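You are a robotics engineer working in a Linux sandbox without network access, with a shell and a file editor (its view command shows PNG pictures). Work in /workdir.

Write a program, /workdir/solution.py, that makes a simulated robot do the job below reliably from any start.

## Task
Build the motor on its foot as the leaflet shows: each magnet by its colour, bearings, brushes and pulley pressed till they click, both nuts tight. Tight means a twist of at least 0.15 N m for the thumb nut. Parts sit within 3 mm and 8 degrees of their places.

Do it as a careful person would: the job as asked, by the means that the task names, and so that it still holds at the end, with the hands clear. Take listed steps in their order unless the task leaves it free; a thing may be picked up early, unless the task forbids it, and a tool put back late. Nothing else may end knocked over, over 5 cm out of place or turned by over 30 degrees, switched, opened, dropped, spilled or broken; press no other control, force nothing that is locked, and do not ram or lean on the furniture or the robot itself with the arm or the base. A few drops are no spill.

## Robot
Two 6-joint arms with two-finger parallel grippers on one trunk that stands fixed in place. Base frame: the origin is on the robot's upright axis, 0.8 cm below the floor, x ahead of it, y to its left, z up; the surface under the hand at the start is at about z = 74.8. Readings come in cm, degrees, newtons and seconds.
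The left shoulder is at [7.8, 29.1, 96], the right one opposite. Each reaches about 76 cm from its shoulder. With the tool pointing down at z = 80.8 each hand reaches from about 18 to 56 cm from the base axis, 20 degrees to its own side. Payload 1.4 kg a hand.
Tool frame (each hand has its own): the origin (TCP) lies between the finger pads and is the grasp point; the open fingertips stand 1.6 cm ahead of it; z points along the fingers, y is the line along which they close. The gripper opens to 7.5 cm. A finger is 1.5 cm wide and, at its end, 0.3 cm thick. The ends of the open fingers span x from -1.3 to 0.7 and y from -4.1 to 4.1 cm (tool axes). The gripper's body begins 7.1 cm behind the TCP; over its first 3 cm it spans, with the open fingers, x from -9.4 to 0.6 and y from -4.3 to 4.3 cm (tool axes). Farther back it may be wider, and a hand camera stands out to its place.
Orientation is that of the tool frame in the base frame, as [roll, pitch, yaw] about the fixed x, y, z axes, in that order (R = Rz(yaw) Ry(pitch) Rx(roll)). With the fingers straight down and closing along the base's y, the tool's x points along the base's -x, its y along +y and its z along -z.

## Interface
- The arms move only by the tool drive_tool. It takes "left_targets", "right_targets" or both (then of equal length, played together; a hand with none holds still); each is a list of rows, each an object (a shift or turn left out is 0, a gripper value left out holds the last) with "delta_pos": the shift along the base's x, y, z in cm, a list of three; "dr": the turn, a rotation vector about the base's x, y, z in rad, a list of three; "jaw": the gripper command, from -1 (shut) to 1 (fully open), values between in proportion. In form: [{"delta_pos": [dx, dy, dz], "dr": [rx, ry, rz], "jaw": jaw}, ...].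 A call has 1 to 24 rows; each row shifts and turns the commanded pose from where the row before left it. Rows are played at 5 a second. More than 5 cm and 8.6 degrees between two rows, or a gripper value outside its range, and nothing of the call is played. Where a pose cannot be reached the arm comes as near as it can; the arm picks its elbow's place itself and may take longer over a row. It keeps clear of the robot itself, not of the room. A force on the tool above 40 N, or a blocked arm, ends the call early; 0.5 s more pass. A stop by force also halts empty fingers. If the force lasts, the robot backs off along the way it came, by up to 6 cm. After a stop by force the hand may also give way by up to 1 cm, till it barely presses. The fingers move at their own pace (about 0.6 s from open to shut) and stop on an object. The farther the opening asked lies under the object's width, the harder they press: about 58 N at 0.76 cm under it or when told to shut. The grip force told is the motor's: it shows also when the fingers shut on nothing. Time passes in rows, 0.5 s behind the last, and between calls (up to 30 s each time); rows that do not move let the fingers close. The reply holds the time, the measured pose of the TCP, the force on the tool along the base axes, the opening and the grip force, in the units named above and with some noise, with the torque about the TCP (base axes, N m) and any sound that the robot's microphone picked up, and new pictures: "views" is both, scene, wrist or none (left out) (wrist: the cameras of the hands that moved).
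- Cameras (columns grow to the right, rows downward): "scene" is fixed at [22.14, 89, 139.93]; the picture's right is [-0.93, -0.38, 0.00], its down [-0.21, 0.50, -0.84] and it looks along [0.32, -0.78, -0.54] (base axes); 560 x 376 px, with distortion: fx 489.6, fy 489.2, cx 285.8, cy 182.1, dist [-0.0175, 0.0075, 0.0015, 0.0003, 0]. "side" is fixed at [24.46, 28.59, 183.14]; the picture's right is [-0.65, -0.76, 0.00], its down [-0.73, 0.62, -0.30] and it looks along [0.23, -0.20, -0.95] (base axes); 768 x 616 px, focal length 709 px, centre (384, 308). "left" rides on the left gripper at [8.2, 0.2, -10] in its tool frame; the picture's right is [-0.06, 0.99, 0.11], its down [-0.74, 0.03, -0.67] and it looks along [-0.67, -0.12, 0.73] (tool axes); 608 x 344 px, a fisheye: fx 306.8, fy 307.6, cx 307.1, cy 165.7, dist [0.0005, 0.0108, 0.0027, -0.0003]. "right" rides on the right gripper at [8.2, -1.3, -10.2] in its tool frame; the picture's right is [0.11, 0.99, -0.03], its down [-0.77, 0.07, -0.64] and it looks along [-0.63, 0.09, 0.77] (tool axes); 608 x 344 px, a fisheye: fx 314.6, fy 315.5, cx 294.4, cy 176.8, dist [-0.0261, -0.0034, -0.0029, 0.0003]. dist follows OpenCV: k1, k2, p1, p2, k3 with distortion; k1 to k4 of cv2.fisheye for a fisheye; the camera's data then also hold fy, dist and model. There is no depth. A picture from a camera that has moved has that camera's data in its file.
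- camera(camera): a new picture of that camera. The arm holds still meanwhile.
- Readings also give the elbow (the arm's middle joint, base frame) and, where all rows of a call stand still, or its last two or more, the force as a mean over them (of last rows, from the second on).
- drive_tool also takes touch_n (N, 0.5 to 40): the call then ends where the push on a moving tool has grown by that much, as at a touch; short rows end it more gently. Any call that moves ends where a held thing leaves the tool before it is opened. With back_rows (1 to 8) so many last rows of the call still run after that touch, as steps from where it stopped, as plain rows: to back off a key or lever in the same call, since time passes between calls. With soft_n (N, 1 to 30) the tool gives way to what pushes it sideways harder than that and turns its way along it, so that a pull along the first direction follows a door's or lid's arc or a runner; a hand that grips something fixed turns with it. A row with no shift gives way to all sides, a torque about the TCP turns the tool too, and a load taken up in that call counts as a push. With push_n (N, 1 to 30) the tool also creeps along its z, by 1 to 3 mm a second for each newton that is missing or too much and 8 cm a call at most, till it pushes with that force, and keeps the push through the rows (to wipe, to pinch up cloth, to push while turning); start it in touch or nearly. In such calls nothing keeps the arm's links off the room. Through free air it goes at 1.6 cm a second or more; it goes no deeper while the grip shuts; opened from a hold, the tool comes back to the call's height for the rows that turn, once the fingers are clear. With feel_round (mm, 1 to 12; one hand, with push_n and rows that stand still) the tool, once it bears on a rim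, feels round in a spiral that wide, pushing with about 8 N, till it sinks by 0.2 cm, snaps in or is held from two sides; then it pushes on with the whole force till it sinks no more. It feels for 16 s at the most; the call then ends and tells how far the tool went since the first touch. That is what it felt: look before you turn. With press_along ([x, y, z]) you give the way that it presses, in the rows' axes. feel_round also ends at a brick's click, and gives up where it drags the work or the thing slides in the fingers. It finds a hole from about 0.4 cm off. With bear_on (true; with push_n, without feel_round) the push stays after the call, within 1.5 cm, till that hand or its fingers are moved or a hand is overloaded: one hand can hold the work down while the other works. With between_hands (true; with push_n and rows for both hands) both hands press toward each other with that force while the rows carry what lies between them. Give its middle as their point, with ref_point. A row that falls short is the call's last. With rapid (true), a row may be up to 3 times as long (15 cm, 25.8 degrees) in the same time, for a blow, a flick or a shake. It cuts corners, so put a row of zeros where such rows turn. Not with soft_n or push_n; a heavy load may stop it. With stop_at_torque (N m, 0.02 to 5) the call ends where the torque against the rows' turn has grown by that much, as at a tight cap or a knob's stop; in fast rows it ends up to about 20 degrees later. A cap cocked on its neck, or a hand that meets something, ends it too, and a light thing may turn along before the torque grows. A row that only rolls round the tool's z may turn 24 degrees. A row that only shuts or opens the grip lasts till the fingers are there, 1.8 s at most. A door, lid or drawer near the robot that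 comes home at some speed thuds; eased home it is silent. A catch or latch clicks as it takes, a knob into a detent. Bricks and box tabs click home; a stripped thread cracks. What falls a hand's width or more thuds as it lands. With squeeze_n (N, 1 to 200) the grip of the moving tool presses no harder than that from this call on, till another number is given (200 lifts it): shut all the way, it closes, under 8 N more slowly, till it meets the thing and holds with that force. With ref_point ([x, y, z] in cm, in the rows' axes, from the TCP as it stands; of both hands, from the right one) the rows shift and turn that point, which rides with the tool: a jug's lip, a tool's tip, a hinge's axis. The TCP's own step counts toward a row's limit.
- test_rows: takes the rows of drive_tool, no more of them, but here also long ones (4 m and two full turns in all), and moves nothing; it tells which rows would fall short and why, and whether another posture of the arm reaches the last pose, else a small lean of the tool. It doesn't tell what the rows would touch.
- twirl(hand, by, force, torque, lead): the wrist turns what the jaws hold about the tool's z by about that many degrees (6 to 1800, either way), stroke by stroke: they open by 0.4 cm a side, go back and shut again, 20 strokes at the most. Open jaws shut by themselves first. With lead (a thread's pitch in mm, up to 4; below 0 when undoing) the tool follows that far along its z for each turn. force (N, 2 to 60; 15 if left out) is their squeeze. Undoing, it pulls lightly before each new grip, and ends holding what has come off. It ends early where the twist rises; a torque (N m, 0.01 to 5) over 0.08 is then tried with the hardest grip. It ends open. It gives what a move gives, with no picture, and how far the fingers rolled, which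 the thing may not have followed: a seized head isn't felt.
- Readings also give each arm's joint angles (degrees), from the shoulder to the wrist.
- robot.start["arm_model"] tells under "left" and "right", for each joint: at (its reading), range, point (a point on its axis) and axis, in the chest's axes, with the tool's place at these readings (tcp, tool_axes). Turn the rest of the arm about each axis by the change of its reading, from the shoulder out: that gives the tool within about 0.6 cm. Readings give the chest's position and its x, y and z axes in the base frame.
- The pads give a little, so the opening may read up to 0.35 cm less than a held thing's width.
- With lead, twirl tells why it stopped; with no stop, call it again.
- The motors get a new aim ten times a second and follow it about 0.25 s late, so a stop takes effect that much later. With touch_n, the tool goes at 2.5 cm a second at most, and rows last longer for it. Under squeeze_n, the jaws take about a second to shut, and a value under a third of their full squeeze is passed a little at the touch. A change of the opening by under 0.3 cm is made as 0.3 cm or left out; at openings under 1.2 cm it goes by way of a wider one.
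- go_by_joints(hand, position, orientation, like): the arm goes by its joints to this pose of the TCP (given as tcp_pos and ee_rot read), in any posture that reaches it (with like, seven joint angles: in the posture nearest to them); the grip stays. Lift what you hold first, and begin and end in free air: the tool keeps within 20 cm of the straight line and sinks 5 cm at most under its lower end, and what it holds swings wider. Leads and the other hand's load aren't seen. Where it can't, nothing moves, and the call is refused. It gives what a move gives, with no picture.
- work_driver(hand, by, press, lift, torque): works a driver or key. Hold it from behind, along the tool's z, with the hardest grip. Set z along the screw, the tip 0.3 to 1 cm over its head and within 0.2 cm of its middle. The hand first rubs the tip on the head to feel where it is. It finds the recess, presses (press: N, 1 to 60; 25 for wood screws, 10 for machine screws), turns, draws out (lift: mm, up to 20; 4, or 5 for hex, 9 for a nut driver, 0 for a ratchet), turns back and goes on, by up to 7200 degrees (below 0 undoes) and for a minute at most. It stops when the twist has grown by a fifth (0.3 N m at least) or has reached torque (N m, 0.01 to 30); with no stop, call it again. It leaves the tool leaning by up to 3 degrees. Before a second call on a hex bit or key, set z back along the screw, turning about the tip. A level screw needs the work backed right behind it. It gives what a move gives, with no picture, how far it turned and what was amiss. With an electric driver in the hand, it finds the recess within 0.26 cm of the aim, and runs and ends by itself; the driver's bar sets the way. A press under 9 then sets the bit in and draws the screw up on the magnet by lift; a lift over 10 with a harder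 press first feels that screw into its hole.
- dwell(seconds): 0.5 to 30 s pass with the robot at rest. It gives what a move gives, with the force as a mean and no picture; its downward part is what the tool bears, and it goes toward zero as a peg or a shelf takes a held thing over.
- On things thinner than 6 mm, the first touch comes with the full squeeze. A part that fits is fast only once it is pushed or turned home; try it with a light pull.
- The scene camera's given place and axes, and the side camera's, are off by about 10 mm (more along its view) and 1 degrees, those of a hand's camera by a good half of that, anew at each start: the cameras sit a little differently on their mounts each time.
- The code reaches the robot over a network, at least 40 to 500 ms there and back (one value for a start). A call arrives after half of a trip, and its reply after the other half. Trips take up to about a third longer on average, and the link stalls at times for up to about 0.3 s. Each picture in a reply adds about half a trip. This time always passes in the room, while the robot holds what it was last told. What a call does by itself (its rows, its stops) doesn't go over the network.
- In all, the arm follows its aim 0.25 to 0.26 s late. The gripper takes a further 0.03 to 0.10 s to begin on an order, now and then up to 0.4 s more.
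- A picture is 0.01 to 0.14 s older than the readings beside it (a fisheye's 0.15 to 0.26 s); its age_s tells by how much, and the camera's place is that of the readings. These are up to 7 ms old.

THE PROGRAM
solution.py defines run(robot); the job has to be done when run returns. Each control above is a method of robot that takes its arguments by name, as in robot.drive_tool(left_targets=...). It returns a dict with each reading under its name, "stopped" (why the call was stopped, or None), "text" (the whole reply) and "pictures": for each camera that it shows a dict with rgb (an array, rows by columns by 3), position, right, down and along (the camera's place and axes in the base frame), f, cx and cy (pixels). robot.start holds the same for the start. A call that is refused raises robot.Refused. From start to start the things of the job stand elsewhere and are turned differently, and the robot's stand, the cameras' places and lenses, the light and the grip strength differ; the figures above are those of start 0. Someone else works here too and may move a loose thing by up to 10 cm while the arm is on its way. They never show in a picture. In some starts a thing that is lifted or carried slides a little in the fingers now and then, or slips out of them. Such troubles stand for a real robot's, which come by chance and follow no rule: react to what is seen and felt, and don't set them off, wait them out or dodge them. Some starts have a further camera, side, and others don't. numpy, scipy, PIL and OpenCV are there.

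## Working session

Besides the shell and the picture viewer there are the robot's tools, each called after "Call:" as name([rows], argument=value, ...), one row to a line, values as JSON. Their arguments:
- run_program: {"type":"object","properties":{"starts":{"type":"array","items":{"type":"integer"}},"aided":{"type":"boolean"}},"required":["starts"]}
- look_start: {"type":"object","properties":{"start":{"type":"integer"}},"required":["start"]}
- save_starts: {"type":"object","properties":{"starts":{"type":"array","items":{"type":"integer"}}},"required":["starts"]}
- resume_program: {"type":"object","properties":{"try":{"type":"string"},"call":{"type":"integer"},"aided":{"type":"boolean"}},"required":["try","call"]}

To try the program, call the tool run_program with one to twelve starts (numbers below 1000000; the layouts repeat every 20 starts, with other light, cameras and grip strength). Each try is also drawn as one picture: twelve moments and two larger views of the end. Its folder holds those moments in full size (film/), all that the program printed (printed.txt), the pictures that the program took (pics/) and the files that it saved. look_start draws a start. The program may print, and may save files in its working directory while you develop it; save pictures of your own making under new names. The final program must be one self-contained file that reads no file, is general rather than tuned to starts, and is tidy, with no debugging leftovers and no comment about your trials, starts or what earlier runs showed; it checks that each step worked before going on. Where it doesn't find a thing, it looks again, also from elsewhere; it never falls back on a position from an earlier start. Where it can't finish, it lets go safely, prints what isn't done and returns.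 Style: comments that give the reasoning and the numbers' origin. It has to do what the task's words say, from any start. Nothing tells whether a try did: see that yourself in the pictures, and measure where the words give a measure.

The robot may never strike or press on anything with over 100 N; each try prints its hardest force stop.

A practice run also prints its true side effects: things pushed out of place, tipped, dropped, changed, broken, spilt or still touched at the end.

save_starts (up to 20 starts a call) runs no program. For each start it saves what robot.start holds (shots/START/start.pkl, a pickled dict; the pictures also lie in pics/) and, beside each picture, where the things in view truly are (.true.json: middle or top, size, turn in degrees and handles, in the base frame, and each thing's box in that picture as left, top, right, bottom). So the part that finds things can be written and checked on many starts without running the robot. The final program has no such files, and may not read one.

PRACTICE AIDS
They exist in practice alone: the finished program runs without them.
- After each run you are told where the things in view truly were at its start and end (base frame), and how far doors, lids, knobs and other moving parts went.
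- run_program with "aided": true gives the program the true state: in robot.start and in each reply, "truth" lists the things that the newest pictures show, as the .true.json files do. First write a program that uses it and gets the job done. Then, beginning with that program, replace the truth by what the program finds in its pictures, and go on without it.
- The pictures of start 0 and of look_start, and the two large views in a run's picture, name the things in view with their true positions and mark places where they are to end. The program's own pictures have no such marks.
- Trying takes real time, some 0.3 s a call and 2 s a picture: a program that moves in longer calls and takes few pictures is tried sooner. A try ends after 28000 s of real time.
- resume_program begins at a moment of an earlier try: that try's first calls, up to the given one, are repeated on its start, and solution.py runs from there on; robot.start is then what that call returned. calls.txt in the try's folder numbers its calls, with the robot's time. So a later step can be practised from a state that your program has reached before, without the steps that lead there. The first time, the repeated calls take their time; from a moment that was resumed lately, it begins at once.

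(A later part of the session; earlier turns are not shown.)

```bash
cd /workdir && cat src/f_fit.py src/g_room.py src/i_watch.py
```

```text
# ---------------------------------------------------------------- fitting shapes to the edges in pictures

class Profiles:
    """How strong an edge a view shows at each half pixel across expected edges."""

    def __init__(self, view, points, directions, reach):
        self.view, self.points = view, points
        self.uv = view.project(points)
        ahead = unit(view.project(points + 0.02 * directions) - self.uv)
        self.normal = ahead[:, ::-1] * [1, -1]
        self.offsets = np.arange(-reach - 1.5, reach + 1.6, 0.5)
        across = self.uv[:, None] + self.normal[:, None] * self.offsets[:, None]
        lines = sample(view.image(), across + ahead[:, None] * np.array([-1.3, 0, 1.3])[:, None, None, None], cv2.INTER_CUBIC)
        self.slope = gaussian_filter1d(lines.mean(0), 1.3, axis=1, order=1, mode="nearest") * 2
        skew = gaussian_filter1d(lines[2] - lines[0], 1.3, axis=1, mode="nearest") / 2.6
        self.raw = np.sqrt(np.maximum((self.slope ** 2).sum(-1) - (skew ** 2).sum(-1), 0))
        # Half strength at a step of some 8 % a pixel, which is well above the sensor's grain.
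        level = 3 + 0.08 * lines[1].mean((1, 2))[:, None]
        self.strength = self.raw ** 2 / (self.raw ** 2 + level ** 2)

    def jacobian(self, pivot):
        """Pixels across each edge for a turn about pivot and for a shift."""
        shift = np.stack([((self.view.project(self.points + 0.01 * e) - self.uv) * self.normal).sum(1) * 100 for e in np.eye(3)], 1)
        return np.c_[np.cross(self.points - pivot, shift), shift]

    def peaks(self, expected, width):
        """The place and strength of the likeliest edge near the expected offsets."""
        raw, rows = self.raw, np.arange(len(self.raw))
        crest = (raw[:, 1:-1] >= raw[:, :-2]) & (raw[:, 1:-1] > raw[:, 2:])
        merit = crest * self.strength[:, 1:-1] * raw[:, 1:-1] ** 0.3
        k = (merit * np.exp(-0.5 * ((self.offsets[1:-1] - expected[:, None]) / width) ** 2)).argmax(1) + 1
        a, b, c = raw[rows, k - 1], raw[rows, k], raw[rows, k + 1]
        return self.offsets[k] + np.clip(0.25 * (c - a) / (2 * b - a - c + 1e-6), -0.25, 0.25), self.strength[rows, k] * crest[rows, k - 1]


def align(profiles, pivot, basis, offset, search, zoom=0.0):
    """The twist basis @ x that lays expected edges on seen ones; x + offset is a priori normal with unit spread.

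    Returns x, its covariance and the share of the edges that is then found in the pictures.
    """
    Js = [p.jacobian(pivot) @ basis for p in profiles]
    size = basis.shape[1]
    x = np.zeros(size)
    if search:
        rng = np.random.default_rng(0)
        # Trials are spread where the pictures can tell them apart, and draw together round the best ones.
        pixels = math.sqrt(np.mean(np.vstack(Js) ** 2) * size)
        trials = np.vstack([x, rng.normal(0, 1.1, (900, size)) - offset])
        for spread in (0.3, 0.1, 0.0):
            merit = -0.004 * ((trials + offset) ** 2).sum(1)
            for p, J in zip(profiles, Js):
                table = gaussian_filter1d(p.strength, max(pixels * spread, 0.5), axis=1, mode="constant")[::2]
                table[:, [0, -1]] = 0
                k = np.clip((J[::2] @ trials.T - p.offsets[0]) * 2 + 0.5, 0, table.shape[1] - 1).astype(int)
                merit += np.take_along_axis(table, k, 1).sum(0) * 2 / sum(map(len, Js))
            best = trials[np.argsort(-merit)[:10]]
            trials = np.vstack([best, np.repeat(best, 50, 0) + rng.normal(0, spread + 1e-9, (500, size))])
        x = best[0]
    # A thing's size in a picture tells its distance only roughly, so each view may scale it a little.
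    count = len(profiles)
    Js = [np.c_[J, np.outer(p.jacobian(pivot)[:, 3:] @ (pivot - p.view.T[:3, 3]) * zoom, own)] for p, J, own in zip(profiles, Js, np.eye(count))]
    x, offset = np.pad(x, (0, count)), np.pad(offset, (0, count))
    for width in (2.0, 1.4, 1.0, 0.8, 0.8):
        H, g, found = np.eye(len(x)), x + offset, []
        for p, J in zip(profiles, Js):
            place, strength = p.peaks(J @ x, width)
            miss = J @ x - place
            found.append(strength / (1 + (miss / width) ** 2) ** 2)
            # Half a pixel of error per edge point; neighbours share much of theirs.
            weight = found[-1] / 0.5 ** 2 * min(1, 150 / len(J))
            H, g = H + J.T @ (J * weight[:, None]), g + J.T @ (miss * weight)
        x = x - np.linalg.solve(H, g)
    return x[:size], np.linalg.inv(H)[:size, :size], np.concatenate(found).mean()


def unhidden(view, points, others):
    """Which points the view shows, with the hands as they stood and the other bodies in the way."""
    eye = view.T[:3, 3]
    seen = sample(view.lens.lit, view.project(points), cv2.INTER_NEAREST) > 0
    for tool, width in view.hands():
        a, b = (apply(inverse(tool), p) for p in (points, eye))
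        for piece in HAND:
            seen &= ~piece.blocks(a, b, width, 0.14)
    rays = unit(eye - points)
    for other in others:
        seen &= other.entries(points, rays, 0.025).min(0) > np.linalg.norm(eye - points, axis=-1)
    return seen


def spread(turn, shift):
    """A basis of twists from the spreads of the turn (degrees) and of the shift (cm) along the base's axes."""
    sigma = np.r_[np.radians(turn) * np.ones(3), np.array(shift) * np.ones(3)]
    return np.diag(sigma)[:, sigma > 0]


def on_table(turn, shift):
    return spread((0, 0, turn), (shift, shift, 0))


class Fit:
    """Moves bodies, as one rigid group, onto their edges in the views."""

    def __init__(self, bodies, views, basis, others=(), rounds=3, search=True, pivot=None, zoom=0.02):
        self.pivot, self.x = bodies[0].middle() if pivot is None else pivot, np.zeros(basis.shape[1])
        self.support, self.count, self.doubt = 0.0, 0, basis @ basis.T
        self.change = np.eye(4)
        starts = [body.T for body in bodies]
        for turn in range(rounds):
            wide, profiles = search and turn < (rounds + 1) // 3, []
            for view in views:
                eye, edges = view.T[:3, 3], []
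                for body in bodies:
                    points, directions = body.edges(eye)
                    seen = unhidden(view, points, [b for b in (*bodies, *others) if b is not body])
                    seen &= np.abs((unit(points - eye) * directions).sum(1)) < 0.97
                    edges.append(np.c_[points, directions][seen])
                edges = np.vstack(edges)
                if len(edges) >= 6:
                    sway = np.abs(basis[3:]).max() + np.abs(basis[:3]).max() * bodies[0].shape.radius
                    reach = min(3 + 2.2 * sway * view.lens.focal[0] / np.linalg.norm(eye - self.pivot), 60) if wide else 4
                    profiles.append(Profiles(view, edges[:, :3], edges[:, 3:], round(reach)))
            if not profiles:
                self.support, self.count = 0.0, 0
                break
            step, doubt, self.support = align(profiles, self.pivot + (basis @ self.x)[3:], basis, self.x, wide, zoom)
            self.x, self.doubt = self.x + step, basis @ doubt @ basis.T
            self.count = sum(len(p.uv) for p in profiles)
            self.change = moved(pose(None, self.pivot), basis @ self.x) @ pose(None, -self.pivot)
            for body, T in zip(bodies, starts):
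                body.T = self.change @ T
        self.twist = basis @ self.x


def finger_edges(width, eye):
    points, directions = [], []
    for side, (k, count) in itertools.product((1, -1), enumerate((14, 4, 3, 14, 20, 6))):
        # The pad's edges are outlines only when the camera looks at the pad's face.
        if k >= 2 or width / 2 - side * eye[1] > 1.0 and width > 1.5:
            a, b = (FINGER_OUTLINES[side][k:k + 2] + [0, width / 2, 0]) * [1, side, 1]
            margin = 0.3 if count < 5 else 0.1
            points.append(a + (b - a) * np.linspace(margin, 1 - margin, count)[:, None])
            directions.append(np.tile(unit(b - a), (count, 1)))
    return np.vstack(points), np.vstack(directions)


def find_mount(arm, views):
    """Where the camera truly sits on the hand: the fingers, open and shut, are its calibration target."""
    basis, x, eye = spread(0.45, (0.45, 0.45, 0.65)), np.zeros(6), arm.stated_mount[:3, 3]
    for reach in (50, 50, 4, 4, 4):
        profiles = []
        for view in views:
            view.T = moved(arm.stated_mount, basis @ x)
            profiles.append(Profiles(view, *finger_edges(view.width if view.width > 0.05 else SHUT, eye), reach))
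        step, doubt, support = align(profiles, eye, -basis, x, reach > 4)
        x = x + step
    if support < 0.4:
        x, doubt = 0 * x, np.eye(6)
    arm.mount = arm.seen_mount = moved(arm.stated_mount, basis @ x)
    arm.mount_information = np.linalg.inv(basis @ doubt @ basis.T + np.diag(POSE_DOUBT ** 2))
    for view in views:
        view.T = view.predicted()
    return support


# ---------------------------------------------------------------- keeping clear

def finger_balls():
    """Balls (x, y, z, radius) that fill one finger, its pad at y = 0."""
    balls = []
    for z, radius in ((1.42, .18), (1.0, .2), (0.5, .24), (-0.1, .3), (-0.8, .37), (-1.6, .5), (-2.6, .7), (-4.2, 1.0), (-5.7, 1.25), (-7.0, 1.2)):
        back = np.interp(z, (-3.7, -3.4, -2.2, 1.6), (-9.4, -7.4, -3.8, -0.57))
        count = int((0.66 - back - 2 * radius) / (1.7 * radius)) + 2
        balls += [[x, radius, z, radius] for x in np.linspace(back + radius, 0.66 - radius, count)]
    return np.array(balls)


def string_of_balls(a, b, radius):
    return np.c_[np.linspace(a, b, int(np.linalg.norm(np.subtract(b, a)) / (1.5 * radius)) + 2)] @ np.eye(3, 4) + [0, 0, 0, radius]


FINGER_BALLS = finger_balls()
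PALM_BALLS = np.vstack([string_of_balls([x, -3.3, -8.0], [x, 3.3, -8.0], 1.25) for x in np.linspace(-8.3, -0.5, 5)]
                       + [string_of_balls([-4.4, 0, -11], [-4.4, 0, -17], 3.7)])
SHELF = np.array([[-30.0, -43.0, 60.0], [18.0, 43.0, 90.0]])         # the robot's own stand, in front of its trunk


def placed(T, balls):
    centres = balls[..., :3] @ np.swapaxes(T[..., :3, :3], -1, -2) + T[..., None, :3, 3]
    return np.concatenate([centres, np.broadcast_to(balls[..., 3:], centres.shape[:-1] + (1,))], -1)


def hand_balls(arm):
    camera = apply(arm.mount, [0, 0, -1.3])
    return np.vstack([FINGER_BALLS, FINGER_BALLS * [1, -1, 1, 1], PALM_BALLS, string_of_balls([0, 0, -12.5], camera, 1.0), [*camera, 1.8]])


def body_balls(body):
    """Points on a body's hull, about a centimetre apart, as balls without size."""
    corners = body.shape.corners
    corners = corners[np.unique((corners / 0.9).round(), axis=0, return_index=True)[1]]
    return body.world(corners) @ np.eye(3, 4)


def arm_balls(arm, q, width, loaded=True):
    kin, links, hand = arm.kin, arm.kin.links(q), hand_balls(arm)
    if loaded and arm.held:
        hand = np.vstack([hand, body_balls(arm.held.at(arm.hold))])
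    slide = np.zeros_like(hand)
    slide[:2 * len(FINGER_BALLS), 1] = np.repeat([0.5, -0.5], len(FINGER_BALLS))
    hand = hand + np.multiply.outer(width, slide)
    return np.concatenate([placed(links[5] @ kin.tool0, hand),
                           placed(links[3], string_of_balls(kin.points[3], kin.points[4] + [2.5, 0, 0], 3.8)),
                           placed(links[2], string_of_balls(kin.points[2] + [2, 0, 4], kin.points[3], 4.2))], -2)


class Room:
    """All that the arms have to keep clear of."""
    ARM_GAP = 3.0                      # nearer than this, the robot refuses to bring its arms together

    def __init__(self, table):
        self.table, self.bodies = table, []
        self.open = np.full(MAP_SIZE[::-1], 50, np.float32)     # cm to the nearest unknown thing, for each map cell

    def map_unknown(self):
        """Where no picture shows bare table and no known body hides it, something unknown may stand."""
        unseen = self.table.weight == 0
        cells = self.table.points(np.stack(np.meshgrid(*map(np.arange, MAP_SIZE)), -1))
        for body in self.bodies:
            unseen &= body.distance(cells + 0.5 * UP) > 1.5
        unseen &= (cells[..., 0] > 40) | (np.abs(cells[..., 1]) > 58)
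        unseen = cv2.morphologyEx(unseen.astype(np.uint8), cv2.MORPH_OPEN, disc(2 * GRID))
        self.open = (cv2.distanceTransform(1 - unseen, cv2.DIST_L2, 5) - cv2.distanceTransform(unseen, cv2.DIST_L2, 5)) / GRID + 0.5

    def without(self, *bodies):
        return [body for body in self.bodies if body not in bodies]

    def gaps(self, balls, skip=()):
        """How far each ball is from the table, the robot's stand, the unknown things and the bodies."""
        points, radii = balls[..., :3].reshape(-1, 3), balls[..., 3].ravel()
        height = points[:, 2] - self.table.z
        # Unknown things count as 25 cm high. Ahead of the robot stands the leaflet, which leans back by some 40 degrees.
        base = points[:, :2] - np.outer(0.5 * height * np.clip((60 - np.abs(points[:, 1])) / 5, 0, 1), [1, 0])
        unknown = np.maximum(sample(self.open, (base - MAP_LOW) * GRID) + 0.15 * height, height - 25)
        shelf = np.linalg.norm(points - np.clip(points, *SHELF), axis=1)
        gaps = np.minimum(np.minimum(height, shelf), unknown) - radii
        for body in self.without(*skip):
            offset = points - body.middle()
            near = np.flatnonzero(np.einsum("ij,ij->i", offset, offset) < (body.shape.radius * body.scale + radii + 2.5) ** 2)
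            if len(near):
                gaps[near] = np.minimum(gaps[near], body.distance(points[near], 6) - radii[near])
        return gaps.reshape(balls.shape[:-1])

    def arm_gaps(self, arm, balls):
        other = arm_balls(arm.other, arm.other.angles(), arm.other.width)
        other = other[(other[:, 3] > 1.5) | (np.arange(len(other)) % 4 == 0)]
        return (cdist(balls[..., :3].reshape(-1, 3), other[:, :3]) - other[:, 3]).min(1).reshape(balls.shape[:-1]) - balls[..., 3] - self.ARM_GAP

    def route(self, arm, goal, width):
        """Corners of a short way through free air to the joint angles goal, or None."""
        start, skip = arm.angles(), (arm.held,)
        width = max(width, arm.width)

        def gaps(balls):
            return np.minimum(self.gaps(balls, skip), self.arm_gaps(arm, balls) + 1.5)

        ends = arm_balls(arm, np.array([start, goal]), width)
        end_gaps = gaps(ends).min(1, keepdims=True)

        def clear(a, b):
            travel = np.linalg.norm(np.diff(arm_balls(arm, np.linspace(a, b, 4), width), axis=0), axis=-1).sum(0).max()
            path = np.linspace(a, b, int(travel / 1.5) + 2)
            for part in (path[2::5], path):
                balls = arm_balls(arm, part, width)
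                # 2 cm of room cover the arm's lag; near its ends a way only has to be gaining room.
                need = (end_gaps - 0.3 + 0.05 * np.linalg.norm(balls[:, None] - ends, axis=-1)).min(1)
                if len(part) and (gaps(balls) < np.minimum(need, 2.0)).any():
                    return False
            return True

        if clear(start, goal):
            return [goal]
        rng = np.random.default_rng(0)

        def stations(q):
            T = arm.kin.forward(q)
            lifted, margins = arm.kin.solve([shifted(T, way * far) for way in (UP, -T[:3, 2]) for far in (3, 6, 10, 15)])
            found = [*lifted[margins > 3], *(q - [0, back, 0, 0, 0, 0] for back in (4, 9, 15, 24))]
            found += [q + (HOME - q) * rng.uniform(0, 1, 6) * [rng.uniform(), 1, 1, 1, 1, 1] for _ in range(14)]
            return [q] + [s for s in found if clear(q, s)]

        def length(*corners):
            return np.linalg.norm(np.diff(corners, axis=0) * [0.8, 0.8, 0.6, 0.35, 0.3, 0.2], axis=1).sum()

        for a, b in sorted(itertools.product(stations(start), stations(goal)), key=lambda pair: length(start, *pair, goal))[1:]:
            if clear(a, b):
                return [q for q in (a, b) if q is not start and q is not goal] + [goal]
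        return None


# ---------------------------------------------------------------- choosing where to look from

class Outlook:
    """What a hand's camera would see from a tool pose."""
    project = View.project

    def __init__(self, arm, tool, width):
        self.lens, self.T = arm.lens, tool @ arm.mount
        self.hands = lambda: ((tool, width), (arm.other.tool(), arm.other.width))


def insight(view, body, others, point, reach):
    """How well (an inverse covariance) a body's edges round a point tell its place in a view."""
    eye = view.T[:3, 3]
    points, directions = body.edges(eye)
    near = np.linalg.norm(points - point, axis=1) < reach
    points, directions = points[near], directions[near]
    seen = unhidden(view, points, [b for b in others if b is not body])
    across = unit(np.cross(points[seen] - eye, directions[seen])) * view.lens.focal[0] / np.linalg.norm(point - eye)
    return across.T @ across / (20 + len(across)) / 0.3 ** 2


def outlooks(room, arm, point, rng, near=21, far=35, count=9000):
    """Joint angles, well clear of everything, from which the arm's camera has a point in its picture."""
    azimuth, height = rng.uniform(0, 2 * math.pi, count), np.radians(rng.uniform(15, 70, count))
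    along = np.c_[np.cos(azimuth) * np.cos(height), np.sin(azimuth) * np.cos(height), -np.sin(height)]
    right = unit(np.cross(UP, along))
    # The point is to lie in the half of the picture that the fingers leave free.
    aside = Rotation.from_euler("ZYX", rng.uniform([-170, -34, -19], [170, 34, -3], (count, 3)), degrees=True).as_matrix()
    cameras = np.tile(np.eye(4), (count, 1, 1))
    cameras[:, :3, :3] = np.stack([right, np.cross(along, right), along], -1) @ aside
    cameras[:, :3, 3] = point - along * rng.uniform(near, far, (count, 1))
    q, margins = arm.kin.solve(cameras @ inverse(arm.mount))
    q = q[margins > 6]
    for every in (6, 1):
        balls = arm_balls(arm, q, OPEN)[:, ::-every]
        q = q[(room.gaps(balls).min(1) > 2.2) & (room.arm_gaps(arm, balls).min(1) > 1.5)]
    return q


def best_outlook(room, arm, bodies, point, known, rng, reach=3.0):
    """Where an arm's camera adds most to what the known views tell of the bodies' places round a point."""
    before = [sum((insight(view, body, room.bodies, point, reach) for view in known), np.eye(3) / 0.3 ** 2) for body in bodies]

    def doubt(q):
        view = Outlook(arm, arm.kin.forward(q), OPEN)
        return sum(np.trace(np.linalg.inv(H + insight(view, body, room.bodies, point, reach))) for body, H in zip(bodies, before))

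    here = arm.angles()
    found = [(doubt(q), q) for q in outlooks(room, arm, point, rng)[:70]]
    if arm.width > OPEN - 0.5 and room.arm_gaps(arm, arm_balls(arm, here, OPEN)).min() > 1.0:
        found.append((0.7 * doubt(here), None))
    if not found:
        raise Failure("there is no room to look")
    return min(found, key=lambda pair: pair[0])[1]
```

```bash
cd /workdir && cat src/h_grasp.py src/j_hands.py
```

```text
# ---------------------------------------------------------------- choosing grasps

def compass(*degrees):
    return np.array([about(UP, turn)[:, 0] for turn in degrees])


ANY = compass(*range(0, 360, 3))
# Two opposite places on a part that the pads can press, in the part's axes: x and y of the point midway between them,
# the directions in which the fingers may close, the width, and between which heights the fingertips may end.
Pinch = namedtuple("Pinch", "middle ways width low high")
MAGNET_PINCHES = [Pinch((0, 1.35), compass(0, 180), 4.32, 2.6, 3.9), Pinch((0, 2.26), np.array([UP, -UP]), 4.4, 2.2, 2.2)]
PINCHES = {
    "foot": [Pinch((x, 0), ANY, 0.48, 5.0, 6.0) for x in (STUD, -STUD)],
    "bearing": [Pinch((0, 0), ANY, 2.38, 0.35, 0.35)],
    "red magnet": MAGNET_PINCHES,
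    "blue magnet": MAGNET_PINCHES,
    "armature": [Pinch((0, 0), ANY, 0.78, 7.0, 8.5)],
    "spacer": [Pinch((0, 0), ANY, 1.58, 0.2, 0.2)],
    "can": [Pinch((0, 0), ANY, 5.78, 3.8, 4.5)],
    "shield": [Pinch((0, 0), compass(*range(75, 106, 5), *range(255, 286, 5)), 5.8, 0.2, 0.2)],
    "brush": [Pinch((0, 0), compass(0, 180), 1.18, 2.0, 2.3), Pinch((0, 0), compass(90, 270), 0.8, 2.0, 2.3),
              Pinch((0, 0), np.array([UP, -UP]), 2.95, 1.47, 1.47)],
    "nut": [Pinch((0, 0), ANY, 2.16, 0.4, 0.4)],
    "fan": [Pinch((0, 0), compass(*range(0, 360, 45)), 5.0, 0.6, 0.6)],
    "pulley": [Pinch((0, 0), ANY, 2.4, 0.1, 0.1)],
}
WEIGHTS = {"can": 2.0, "armature": 2.4, "shield": 0.8, "red magnet": 0.6, "blue magnet": 0.6}     # N, from volume and material
TWO_ENDED = ("bearing", "spacer", "can", "pulley", "red magnet", "blue magnet")
Grasp = namedtuple("Grasp", "arm body hold width opening")
TIP_GAP = 0.12                         # fingertips stay this far above what a part lies on


def upright(body):
    return abs(body.T[2, 2]) > 0.7


def spun(T, count=36):
    return np.array([T @ pose(about(UP, 360 * k / count)) for k in range(count)])


def reversed_pose(body, T):
    """The pose in which a part whose ends are alike fills the same place, end for end."""
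    return T @ pose(about([0, 1, 0], 180), [0, 0, 2 * body.shape.middle[2] * body.scale])


def is_round(body):
    return PINCHES[body.kind][0].ways is ANY and body.kind != "foot"


def grounded(body, floor):
    return shifted(body.T, (floor - body.corners()[:, 2].min()) * UP)


def resting(body, floor):
    """The pose into which a body that was let go a little askew settles on a level floor."""
    up = body.T[2, :3]
    flat = np.sign(up) * (np.abs(up) == np.abs(up).max())
    if not upright(body) and is_round(body):
        flat = up
    turn = Rotation.align_vectors([UP], [body.T[:3, :3] @ flat])[0].as_matrix()
    return grounded(body.at(pose(turn, body.middle()) @ shifted(body.T, -body.middle())), floor)


def lean(T):
    """Degrees by which a tool is tilted about its closing line; above 0 the camera's side is the lower one."""
    return np.degrees(np.arctan2(-T[..., 2, 0], -T[..., 2, 2]))


def trial_grasps(body, floor, rng, count):
    """Tool poses that pinch the body with a level closing line, and the widths between the pads."""
    poses, widths, axis = [], [], body.T[:3, 2]
    for pinch in PINCHES[body.kind]:
        closing = pinch.ways @ body.T[:3, :3].T
        closing = closing[np.abs(closing[:, 2]) < 0.2]
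        if not len(closing):
            continue
        y = closing[rng.integers(len(closing), size=count)]
        level = unit(np.cross(UP, y))
        tilt = np.radians(rng.uniform(-50, 65, (count, 1)))
        z = np.cos(tilt) * np.cross(level, y) - np.sin(tilt) * level
        R = np.stack([np.cross(y, z), y, z], -1)
        heights = rng.uniform(pinch.low, pinch.high, count)
        other_end = rng.random(count) < (axis[2] < 0 if upright(body) else 0.5 * (body.kind in TWO_ENDED))
        heights = np.where(other_end, body.shape.box[1, 2] - heights, heights)
        deepest = body.world(np.c_[np.tile(pinch.middle, (count, 1)), heights])
        if not upright(body):
            deepest[:, 2] = np.maximum(deepest[:, 2] - 1.0, floor + TIP_GAP)
        # A tilted finger reaches deepest with a corner.
        corner = np.clip(tilt / math.radians(30), -1, 1)
        origin = deepest - (R @ (TIP + corner * [0.6, 0, 0])[..., None])[..., 0]
        origin[:, 2:] += 0.6 * (1 - np.abs(corner)) * np.abs(np.sin(tilt))
        T = np.tile(np.eye(4), (count, 1, 1))
        T[:, :3, :3], T[:, :3, 3] = R, origin
        poses.append(T)
        widths.append(np.full(count, pinch.width * body.scale))
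    return (np.vstack(poses), np.concatenate(widths)) if poses else (np.zeros((0, 4, 4)), np.zeros(0))


def reach_cost(room, arm, poses, rise=0.0):
    """A quick rating of tool poses: by the joints' limits, there and rise cm higher, and the hand's height over the table."""
    hand = hand_balls(arm)
    hand = hand[(hand[:, 0] < -8) | (hand[:, 0] > 7) | (hand[:, 2] > 1.2)]
    heights = poses[:, 2, :3] @ hand[:, :3].T + poses[:, 2, 3:] - hand[:, 3] - needed_room(hand)
    costs, left = np.full(len(poses), np.inf), np.flatnonzero(heights.min(1) > room.table.z)
    margins = arm.kin.solve([poses[left], shifted(poses[left], (rise + 4) * UP)])[1].min(0)
    costs[left] = np.where(margins > 5, 8 / np.maximum(margins, 5), np.inf)
    return costs


def needed_room(hand):
    """The camera steers the fingertips; farther back the hand's doubtful tilt, some 2 degrees, needs room."""
    return 0.045 * np.linalg.norm((hand[:, :3] - TIP)[:, ::2], axis=1)


def arm_room(arm, count):
    need = needed_room(hand_balls(arm))
    return np.r_[need, np.full(count - len(need), 1.5)]


def swollen(arm, balls):
    return balls + np.outer(arm_room(arm, balls.shape[-2]), [0, 0, 0, 1])


def crowding(room, arm, poses, openings, body, at):
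    """How cramped the hand is at tool poses and just above them, with the body at another pose: infinite if it touches."""
    costs, openings, left = np.zeros(len(poses)), np.broadcast_to(openings, len(poses)), np.arange(len(poses))
    for rise in (0, 1.2, 3):
        balls = arm_balls(arm, arm.kin.solve(shifted(poses[left], rise * UP))[0], openings[left], loaded=False)
        need = arm_room(arm, balls.shape[1])
        spare = room.gaps(balls, (body,)) - need
        if at is not None:
            spare = np.minimum(spare, body.at(at).distance(balls[..., :3]) - balls[..., 3] - need)
        costs[left] += np.where(spare.min(1) < 0, np.inf, np.sqrt(np.exp(-np.abs(spare) / (0.15 + need)).sum(1)) / 4)
        left = left[np.isfinite(costs[left])]
        if not len(left):
            break
    return costs


class Transfer:
    """The easiest way to bring a body into one of the goal poses, with changes of grasp at stops on the table.

    Grasps and resting poses form a graph. Its edges are first rated by reach alone; only those on the best way so far
    are tested against the room, till a way is left that has passed.
    """
    HOP = 2.0                          # the cost of taking a part once more, against that of a cramped pose

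    def __init__(self, room, arms, body, goals, stops, liking, rise, rng):
        self.room, self.body, self.grasps = room, body, []
        self.poses = np.array([body.T, *stops, *goals])
        self.final = np.arange(len(self.poses)) > len(stops)
        costs = []
        for arm in arms:
            holds, widths = self.holds(arm, goals[0], rng)
            spare = np.minimum(rng.choice([0.6, 1.0, 1.8, 1.8], len(holds)), OPEN - widths)
            self.grasps += [Grasp(arm, body, *row) for row in zip(holds, widths, widths + spare)]
            tools = self.poses[:, None] @ np.linalg.inv(holds)
            costs.append([reach_cost(room, arm, T, rise * final) + (liking(T) if final else (lean(T) / 70) ** 2) + 0.4 / spare
                          for T, final in zip(tools, self.final)])
        self.costs = np.hstack(costs) + 0.8
        self.tested = ~np.isfinite(self.costs)
        for _ in range(150):
            way = self.best_way()
            untested = [(p, g) for p, g in way if not self.tested[p, g]]
            if not untested:
                break
            self.test(*untested[0])
        if not way or untested:
            raise Failure(f"no grasp is found for the {body.kind}")
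        self.grasp, self.direct = self.grasps[way[0][1]], len(way) == 2
        # Where the first grasp may end, and what it costs from there on.
        ends = np.isfinite(self.onward) & (self.final == self.direct) & (np.arange(len(self.poses)) > 0)
        self.ends, self.end_costs = self.poses[ends], self.onward[ends]

    def holds(self, arm, goal, rng):
        body, floor = self.body, self.body.corners()[:, 2].min()
        poses, widths = trial_grasps(body, floor, rng, 3000)
        chosen = rng.permutation(np.flatnonzero(np.isfinite(reach_cost(self.room, arm, poses))))[:300]
        if not upright(body):
            chosen = np.r_[chosen, rng.permutation(len(poses))[:400]]
        late_poses, late_widths = trial_grasps(body.at(goal), floor, rng, 150)
        return np.vstack([np.linalg.inv(poses[chosen]) @ body.T, np.linalg.inv(late_poses) @ goal]), np.r_[widths[chosen], late_widths]

    def best_way(self):
        """Pairs of pose and grasp, from where the body lies to a goal."""
        self.onward = np.where(self.final, 0.0, np.inf)
        for _ in range(4):
            self.carrying = (self.costs[1:] + self.onward[1:, None]).min(0)
            self.onward = np.where(self.final, 0.0, (self.costs + self.carrying).min(1) + self.HOP)
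        way, p = [], 0
        while np.isfinite(self.onward[0]) and not self.final[p]:
            g = (self.costs[p] + self.carrying).argmin()
            way.append((p, g))
            p = (self.costs[1:, g] + self.onward[1:]).argmin() + 1
            way.append((p, g))
        return way

    def test(self, p, g):
        """Tests one grasp at a pose, and with it the arm's other grasps there."""
        arm = self.grasps[g].arm
        which = [i for i in np.flatnonzero(~self.tested[p]) if self.grasps[i].arm is arm]
        tools = self.poses[p] @ np.linalg.inv([self.grasps[i].hold for i in which])
        openings = np.array([self.grasps[i].opening for i in which])
        self.costs[p, which] += crowding(self.room, arm, tools, openings, self.body, self.poses[p]) - (0.8 if p == 0 else 1.6)
        self.tested[p, which] = True


# ---------------------------------------------------------------- looking, picking and placing

# Postures whose pictures overlap and cover an arm's side of the table, with the fingers 15 cm or more above it.
SURVEY = np.array([[-35, 12, 92, 76, 90, 0], [-25, 42, 58, 70, 90, -80], [-10, 42, 58, 80, 110, 70], [0, 0, 110, 70, 90, 0],
                   [10, 42, 58, 75, 70, -70], [25, 45, 55, 60, 90, 0], [30, 42, 58, 75, 70, 85], [50, 25, 80, 75, 105, 90],
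                   [50, 10, 95, 75, 90, 20]], float)
HAND_HEIGHT = 25.0                     # the hands start about this far above the table


class Worker:
    def __init__(self, robot):
        self.robot = robot
        self.arms = left, right = [Arm(robot, "left"), Arm(robot, "right")]
        left.other, right.other = right, left
        self.table = Table(left.reading[2, 3] - HAND_HEIGHT)
        self.room = Room(self.table)
        self.rng = np.random.default_rng(0)
        self.motor, self.keep_free = [], []

    def picture(self, arm):
        reply = self.robot.camera(camera=arm.side)
        return View(arm, reply["pictures"][arm.side])

    def look(self, arm):
        view = self.picture(arm)
        self.table.register(view)
        arm.believe(view.T @ inverse(arm.mount))
        return view

    def survey(self):
        views = []
        self.arms[1].follow([SURVEY[0]])
        for arm in self.arms:
            own = []
            for q in SURVEY:
                arm.follow([q], 4.0, jaw=0)
                own.append(self.picture(arm))
            arm.follow([HOME], 4.0, jaw=OPEN)
            own.append(self.picture(arm))
            find_mount(arm, own[::3])
            views += own
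        for view in views:
            view.T = view.predicted()
        self.table.calibrate(self.arms, views)
        return views

    def headroom(self, arm, T, width):
        """How far above pose T the hand is out from between things."""
        heights = np.array([0, 1.5, 3, 4.5, 6, 8, 10, 12])
        q, margins = arm.kin.solve([shifted(T, height * UP) for height in heights])
        count = max(np.cumprod(margins > 3).sum(), 1)
        gaps = self.room.gaps(arm_balls(arm, q[:count], width), (arm.held,)).min(1)
        return heights[np.minimum(gaps, 1.8).argmax()]

    def go(self, arm, goal, jaw=None):
        """Moves through free air to a tool pose or to joint angles; the other arm makes way if it has to."""
        width = arm.width if jaw is None else jaw
        rise = self.headroom(arm, arm.tool(), arm.width)
        if rise:
            self.slide(arm, rise * UP, 1.5)
        T = goal if np.ndim(goal) == 2 else arm.kin.forward(goal)
        rise = self.headroom(arm, T, width)
        q = arm.kin.solve([shifted(T, rise * UP), T])[0]
        free = self.room.arm_gaps(arm, arm_balls(arm, q, width)).min() > 0
        corners = self.room.route(arm, q[0], width) if free else None
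        if corners is None and goal is not HOME and np.abs(arm.other.angles() - HOME).max() > 5:
            self.go(arm.other, HOME)
            corners = self.room.route(arm, q[0], width)
        if corners is None:
            raise Failure(f"the {arm.side} arm finds no free way")
        if np.abs(q[0] - arm.q).max() > 20:
            arm.residue = np.zeros(6)
        stopped = arm.follow(corners, jaw=jaw) or rise and arm.follow(arm.line(shifted(T, 0.8 * rise * UP), T), 1.2)
        if stopped:
            raise Failure(f"the {arm.side} arm was stopped: {stopped}")

    def slide(self, arm, shift, step=1.0, **options):
        return arm.follow(arm.line(shifted(arm.tool(), shift)), step, **options)

    def locate(self, arm, body, turn, shift):
        """Finds a body on the table anew. It lies at a known height, so a misfit in height is the camera's."""
        view = self.look(arm)
        fit = Fit([body], [view], spread((0, 0, turn), (shift, shift, 0.08)), self.room.without(body))
        body.T = shifted(body.T, -fit.twist[5] * UP)
        arm.believe(shifted(arm.tool(), -fit.twist[5] * UP))
        return fit

    def pick(self, grasp):
        arm, body = grasp.arm, grasp.body
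        T = body.T @ inverse(grasp.hold)
        rise = min(body.corners()[:, 2].max() - apply(T, TIP)[2], 2.5) + 1.8
        self.go(arm, shifted(T, rise * UP), grasp.opening)
        fit = self.locate(arm, body, 4, 0.3)
        say("pick", body.kind, arm.side, "lean %.0f open %.1f" % (lean(arm.tool()), grasp.opening), fit.twist[2:], "sup %.2f" % fit.support)
        if fit.support < 0.2:
            raise Failure(f"the {body.kind} isn't where it was")
        T = body.T @ inverse(grasp.hold)
        arm.follow(arm.line(shifted(T, (rise - 1.3) * UP)), 1.0)
        arm.follow(arm.line(shifted(T, 0.2 * UP)), 0.7)
        fit = self.locate(arm, body, 1, 0.1)
        T = body.T @ inverse(grasp.hold)
        e0 = apply(T, TIP) - apply(arm.tool(), TIP)
        e1 = arm.trim(T)
        arm.grip(0)
        fit2 = self.locate(arm, body, 3, 0.15)
        arm.held, arm.hold = body, inverse(arm.tool()) @ body.T
        say("  refit", fit.twist[3:], "err", e0, e1, "width", arm.width, "%.2f" % grasp.width, "moved", fit2.twist[2:], "sup %.2f" % fit2.support)
        if abs(arm.width + 0.15 - grasp.width) > 0.35:
            self.let_go(arm, grasp.opening, rise)
            raise Failure(f"the fingers missed the {body.kind}")
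        weight = WEIGHTS.get(body.kind, 0.1) * body.scale ** 3
        arm.expect_weight(0.4 * weight)
        self.slide(arm, 3 * UP, push=weight * UP)

    def let_go(self, arm, opening, rise):
        arm.held.T = arm.tool() @ arm.hold
        arm.grip(min(opening, OPEN))
        arm.held = arm.hold = None
        self.slide(arm, rise * UP)

    def best_goal(self, grasp, goals, extra=0.0):
        """Of several poses, the one in which the part is best set down as it now sits in the fingers."""
        arm = grasp.arm
        for lift in (0.1, 0.4):
            tools = shifted(goals @ inverse(arm.hold), lift * UP)
            costs = reach_cost(self.room, arm, tools) + extra
            left = np.flatnonzero(np.isfinite(costs))
            if len(left):
                costs[left] += crowding(self.room, arm, tools[left], grasp.opening, grasp.body, None)
            if np.isfinite(costs.min()):
                return goals[costs.argmin()]
        raise Failure(f"the {grasp.body.kind} can't be set down as it is held")

    def set_down(self, grasp, goal):
        arm, body = grasp.arm, grasp.body
        self.go(arm, shifted(goal @ inverse(arm.hold), 2 * UP))
        self.measure_hold(arm, [self.look(arm)])
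        T = goal @ inverse(arm.hold)
        arm.follow(arm.line(shifted(T, 0.5 * UP)), 0.8)
        self.land(arm)
        say("  down", difference(arm.tool(), T) * [57, 57, 57, 1, 1, 1])
        self.let_go(arm, grasp.opening, 3.5)
        body.T = resting(body, self.table.z)
        fit = self.locate(arm, body, 4, 0.4)
        say("  rests", fit.twist[2:], "sup %.2f" % fit.support, tr(body.kind))

    def lower(self, arm, depth, point=TIP):
        """Lowers the hand by the shoulder alone, so that no other joint breaks loose."""
        turn = depth / -arm.sinking(point)[2]
        return arm.play([arm.q + [0, arm.band(arm.q)[1] + turn * share, 0, 0, 0, 0] for share in np.linspace(0, 1, 7)])

    def land(self, arm, point=TIP):
        """Lowers the hand, half a centimetre at a time, till something bears it."""
        for _ in range(5):
            before, turn = apply(arm.tool(), point)[2], 0.5 / -arm.sinking(point)[2]
            start = max(arm.command[1], arm.q[1] + arm.band(arm.q)[1])
            arm.play([np.r_[arm.q[0], start + turn * share, arm.q[2:]] for share in (0.3, 0.7, 1)])
            if before - apply(arm.tool(), point)[2] < 0.2:
                break

    def measure_hold(self, arm, views):
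        """Finds how the part sits in the fingers: it can turn about their closing line and slide between the pads."""
        body = arm.held
        body.T = arm.tool() @ arm.hold
        basis = np.kron(np.eye(2), arm.tool()[:3, :3]) @ spread((0.7, 2.5, 0.7), (0.15, 0.05, 0.15))
        fit = Fit([body], views, basis, self.room.without(body), rounds=4, pivot=apply(arm.tool(), TIP))
        before, arm.hold = arm.hold, inverse(arm.tool()) @ body.T
        say("  weight %.1f" % arm.push[2], "hold change", difference(arm.hold, before) * [57, 57, 57, 1, 1, 1], "sup %.2f" % fit.support, fit.count, np.sqrt(np.diag(fit.doubt)) * [57, 57, 57, 10, 10, 10])
        return fit

    def free_spots(self, body, count=6):
        """Places on the table that an arm reaches easily, with the most room round them; some lie between the arms."""
        spots = np.array([[x, y, self.table.z] for x in range(30, 54, 2) for y in range(-36, 37, 2)], float)
        room = np.min([other.distance(spots + 0.5 * UP) - 0.4 * np.ptp(other.corners()[:, 2]) for other in self.room.without(body)], 0)
        reach = np.array([np.linalg.norm((spots - arm.kin.base)[:, :2], axis=1) for arm in self.arms])
        costs = 10 / np.maximum(room - 0.6 * body.shape.radius, 0.01) + np.clip(reach.max(0) - 52, 0, 10) / 6
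        costs += np.maximum(np.abs(reach.min(0) - 40) - 5, 0)
        for balls in self.keep_free:
            low = balls[balls[:, 2] - balls[:, 3] < body.corners()[:, 2].max() + 2]
            if len(low):
                costs[(cdist(spots[:, :2], low[:, :2]) - low[:, 3]).min(1) < body.shape.radius + 1.5] = np.inf
        found = []
        while len(found) < count and costs.min() < 12:
            found.append(spots[costs.argmin()])
            costs[np.linalg.norm(spots - found[-1], axis=1) < 7] = np.inf
        return found

    def stops(self, body):
        """Poses in which the body can be laid down for a change of grasp."""
        faces = [resting(body, self.table.z)]
        if body.kind.endswith("magnet") and not upright(body):
            # Set on its end a little askew, a magnet rights itself; that spares the hand some of the quarter turn.
            faces += [pose(about([1, 0, 0], tilt)) for tilt in (-5, 5, 175, 185)]
        centred = [shifted(T, -body.at(T).middle() * [1, 1, 0]) for T in faces]
        centred = [grounded(body.at(T), 0.0) for T in centred]
        return [turned @ T for spot in self.free_spots(body) for T in centred for turned in spun(pose(None, spot), 12)]

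    def fetch(self, body, goals, rise, liking):
        """Takes a body so that it can be set into one of the goal poses, changing the grasp on the table if need be."""
        for _ in range(7):
            if body.kind in TWO_ENDED and body.T[2, 2] < -0.7:
                body.T = reversed_pose(body, body.T)
            t0 = time.time()
            try:
                plan = Transfer(self.room, self.arms, body, goals, self.stops(body), liking, rise, self.rng)
            except Failure:
                self.make_room(body)
                continue
            say("fetch", body.kind, "hops", len(plan.best_way()) // 2, "cost %.1f" % plan.onward[0], "%.1fs" % (time.time() - t0))
            try:
                self.pick(plan.grasp)
            except Failure as failure:
                say("FAILURE", failure)
                self.find_again(body, plan.grasp.arm)
                continue
            if plan.direct:
                return plan.grasp
            self.set_down(plan.grasp, self.best_goal(plan.grasp, plan.ends, plan.end_costs))
        raise Failure(f"the {body.kind} can't be brought into a good grasp")

    def loose(self):
        return [body for body in self.room.without(*self.motor) if body.kind in PINCHES]

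    def put_aside(self, bodies, balls):
        """Moves loose parts to where they don't touch the balls."""
        self.keep_free.append(balls)
        try:
            for body in sorted(bodies, key=lambda body: body.T[0, 3]):
                goals = np.array(self.stops(body))
                grasp = self.fetch(body, goals, 0.0, lambda T: (lean(T) / 70) ** 2)
                self.set_down(grasp, self.best_goal(grasp, goals))
        finally:
            self.keep_free.pop()

    def make_room(self, body):
        """Clears away the fewest parts that keep an arm from a body."""
        movable, options = [other for other in self.loose() if other is not body], []
        for arm in self.arms:
            poses, widths = trial_grasps(body, body.corners()[:, 2].min(), self.rng, 3000)
            chosen = self.rng.permutation(np.flatnonzero(np.isfinite(reach_cost(self.room, arm, poses))))[:60]
            for T, width in zip(poses[chosen], widths[chosen]):
                balls = swollen(arm, arm_balls(arm, arm.kin.solve(T)[0], min(width + 1, OPEN)))
                if self.room.gaps(balls, (body, *movable)).min() > 0:
                    options.append(([other for other in movable if (other.distance(balls[:, :3]) - balls[:, 3]).min() < 0.3], balls))
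        if not options or len(self.keep_free) > 2:
            raise Failure(f"no hand can get at the {body.kind}")
        say("make room", body.kind, [b.kind for b in min(options, key=lambda option: len(option[0]))[0]])
        self.put_aside(*min(options, key=lambda option: len(option[0])))
```

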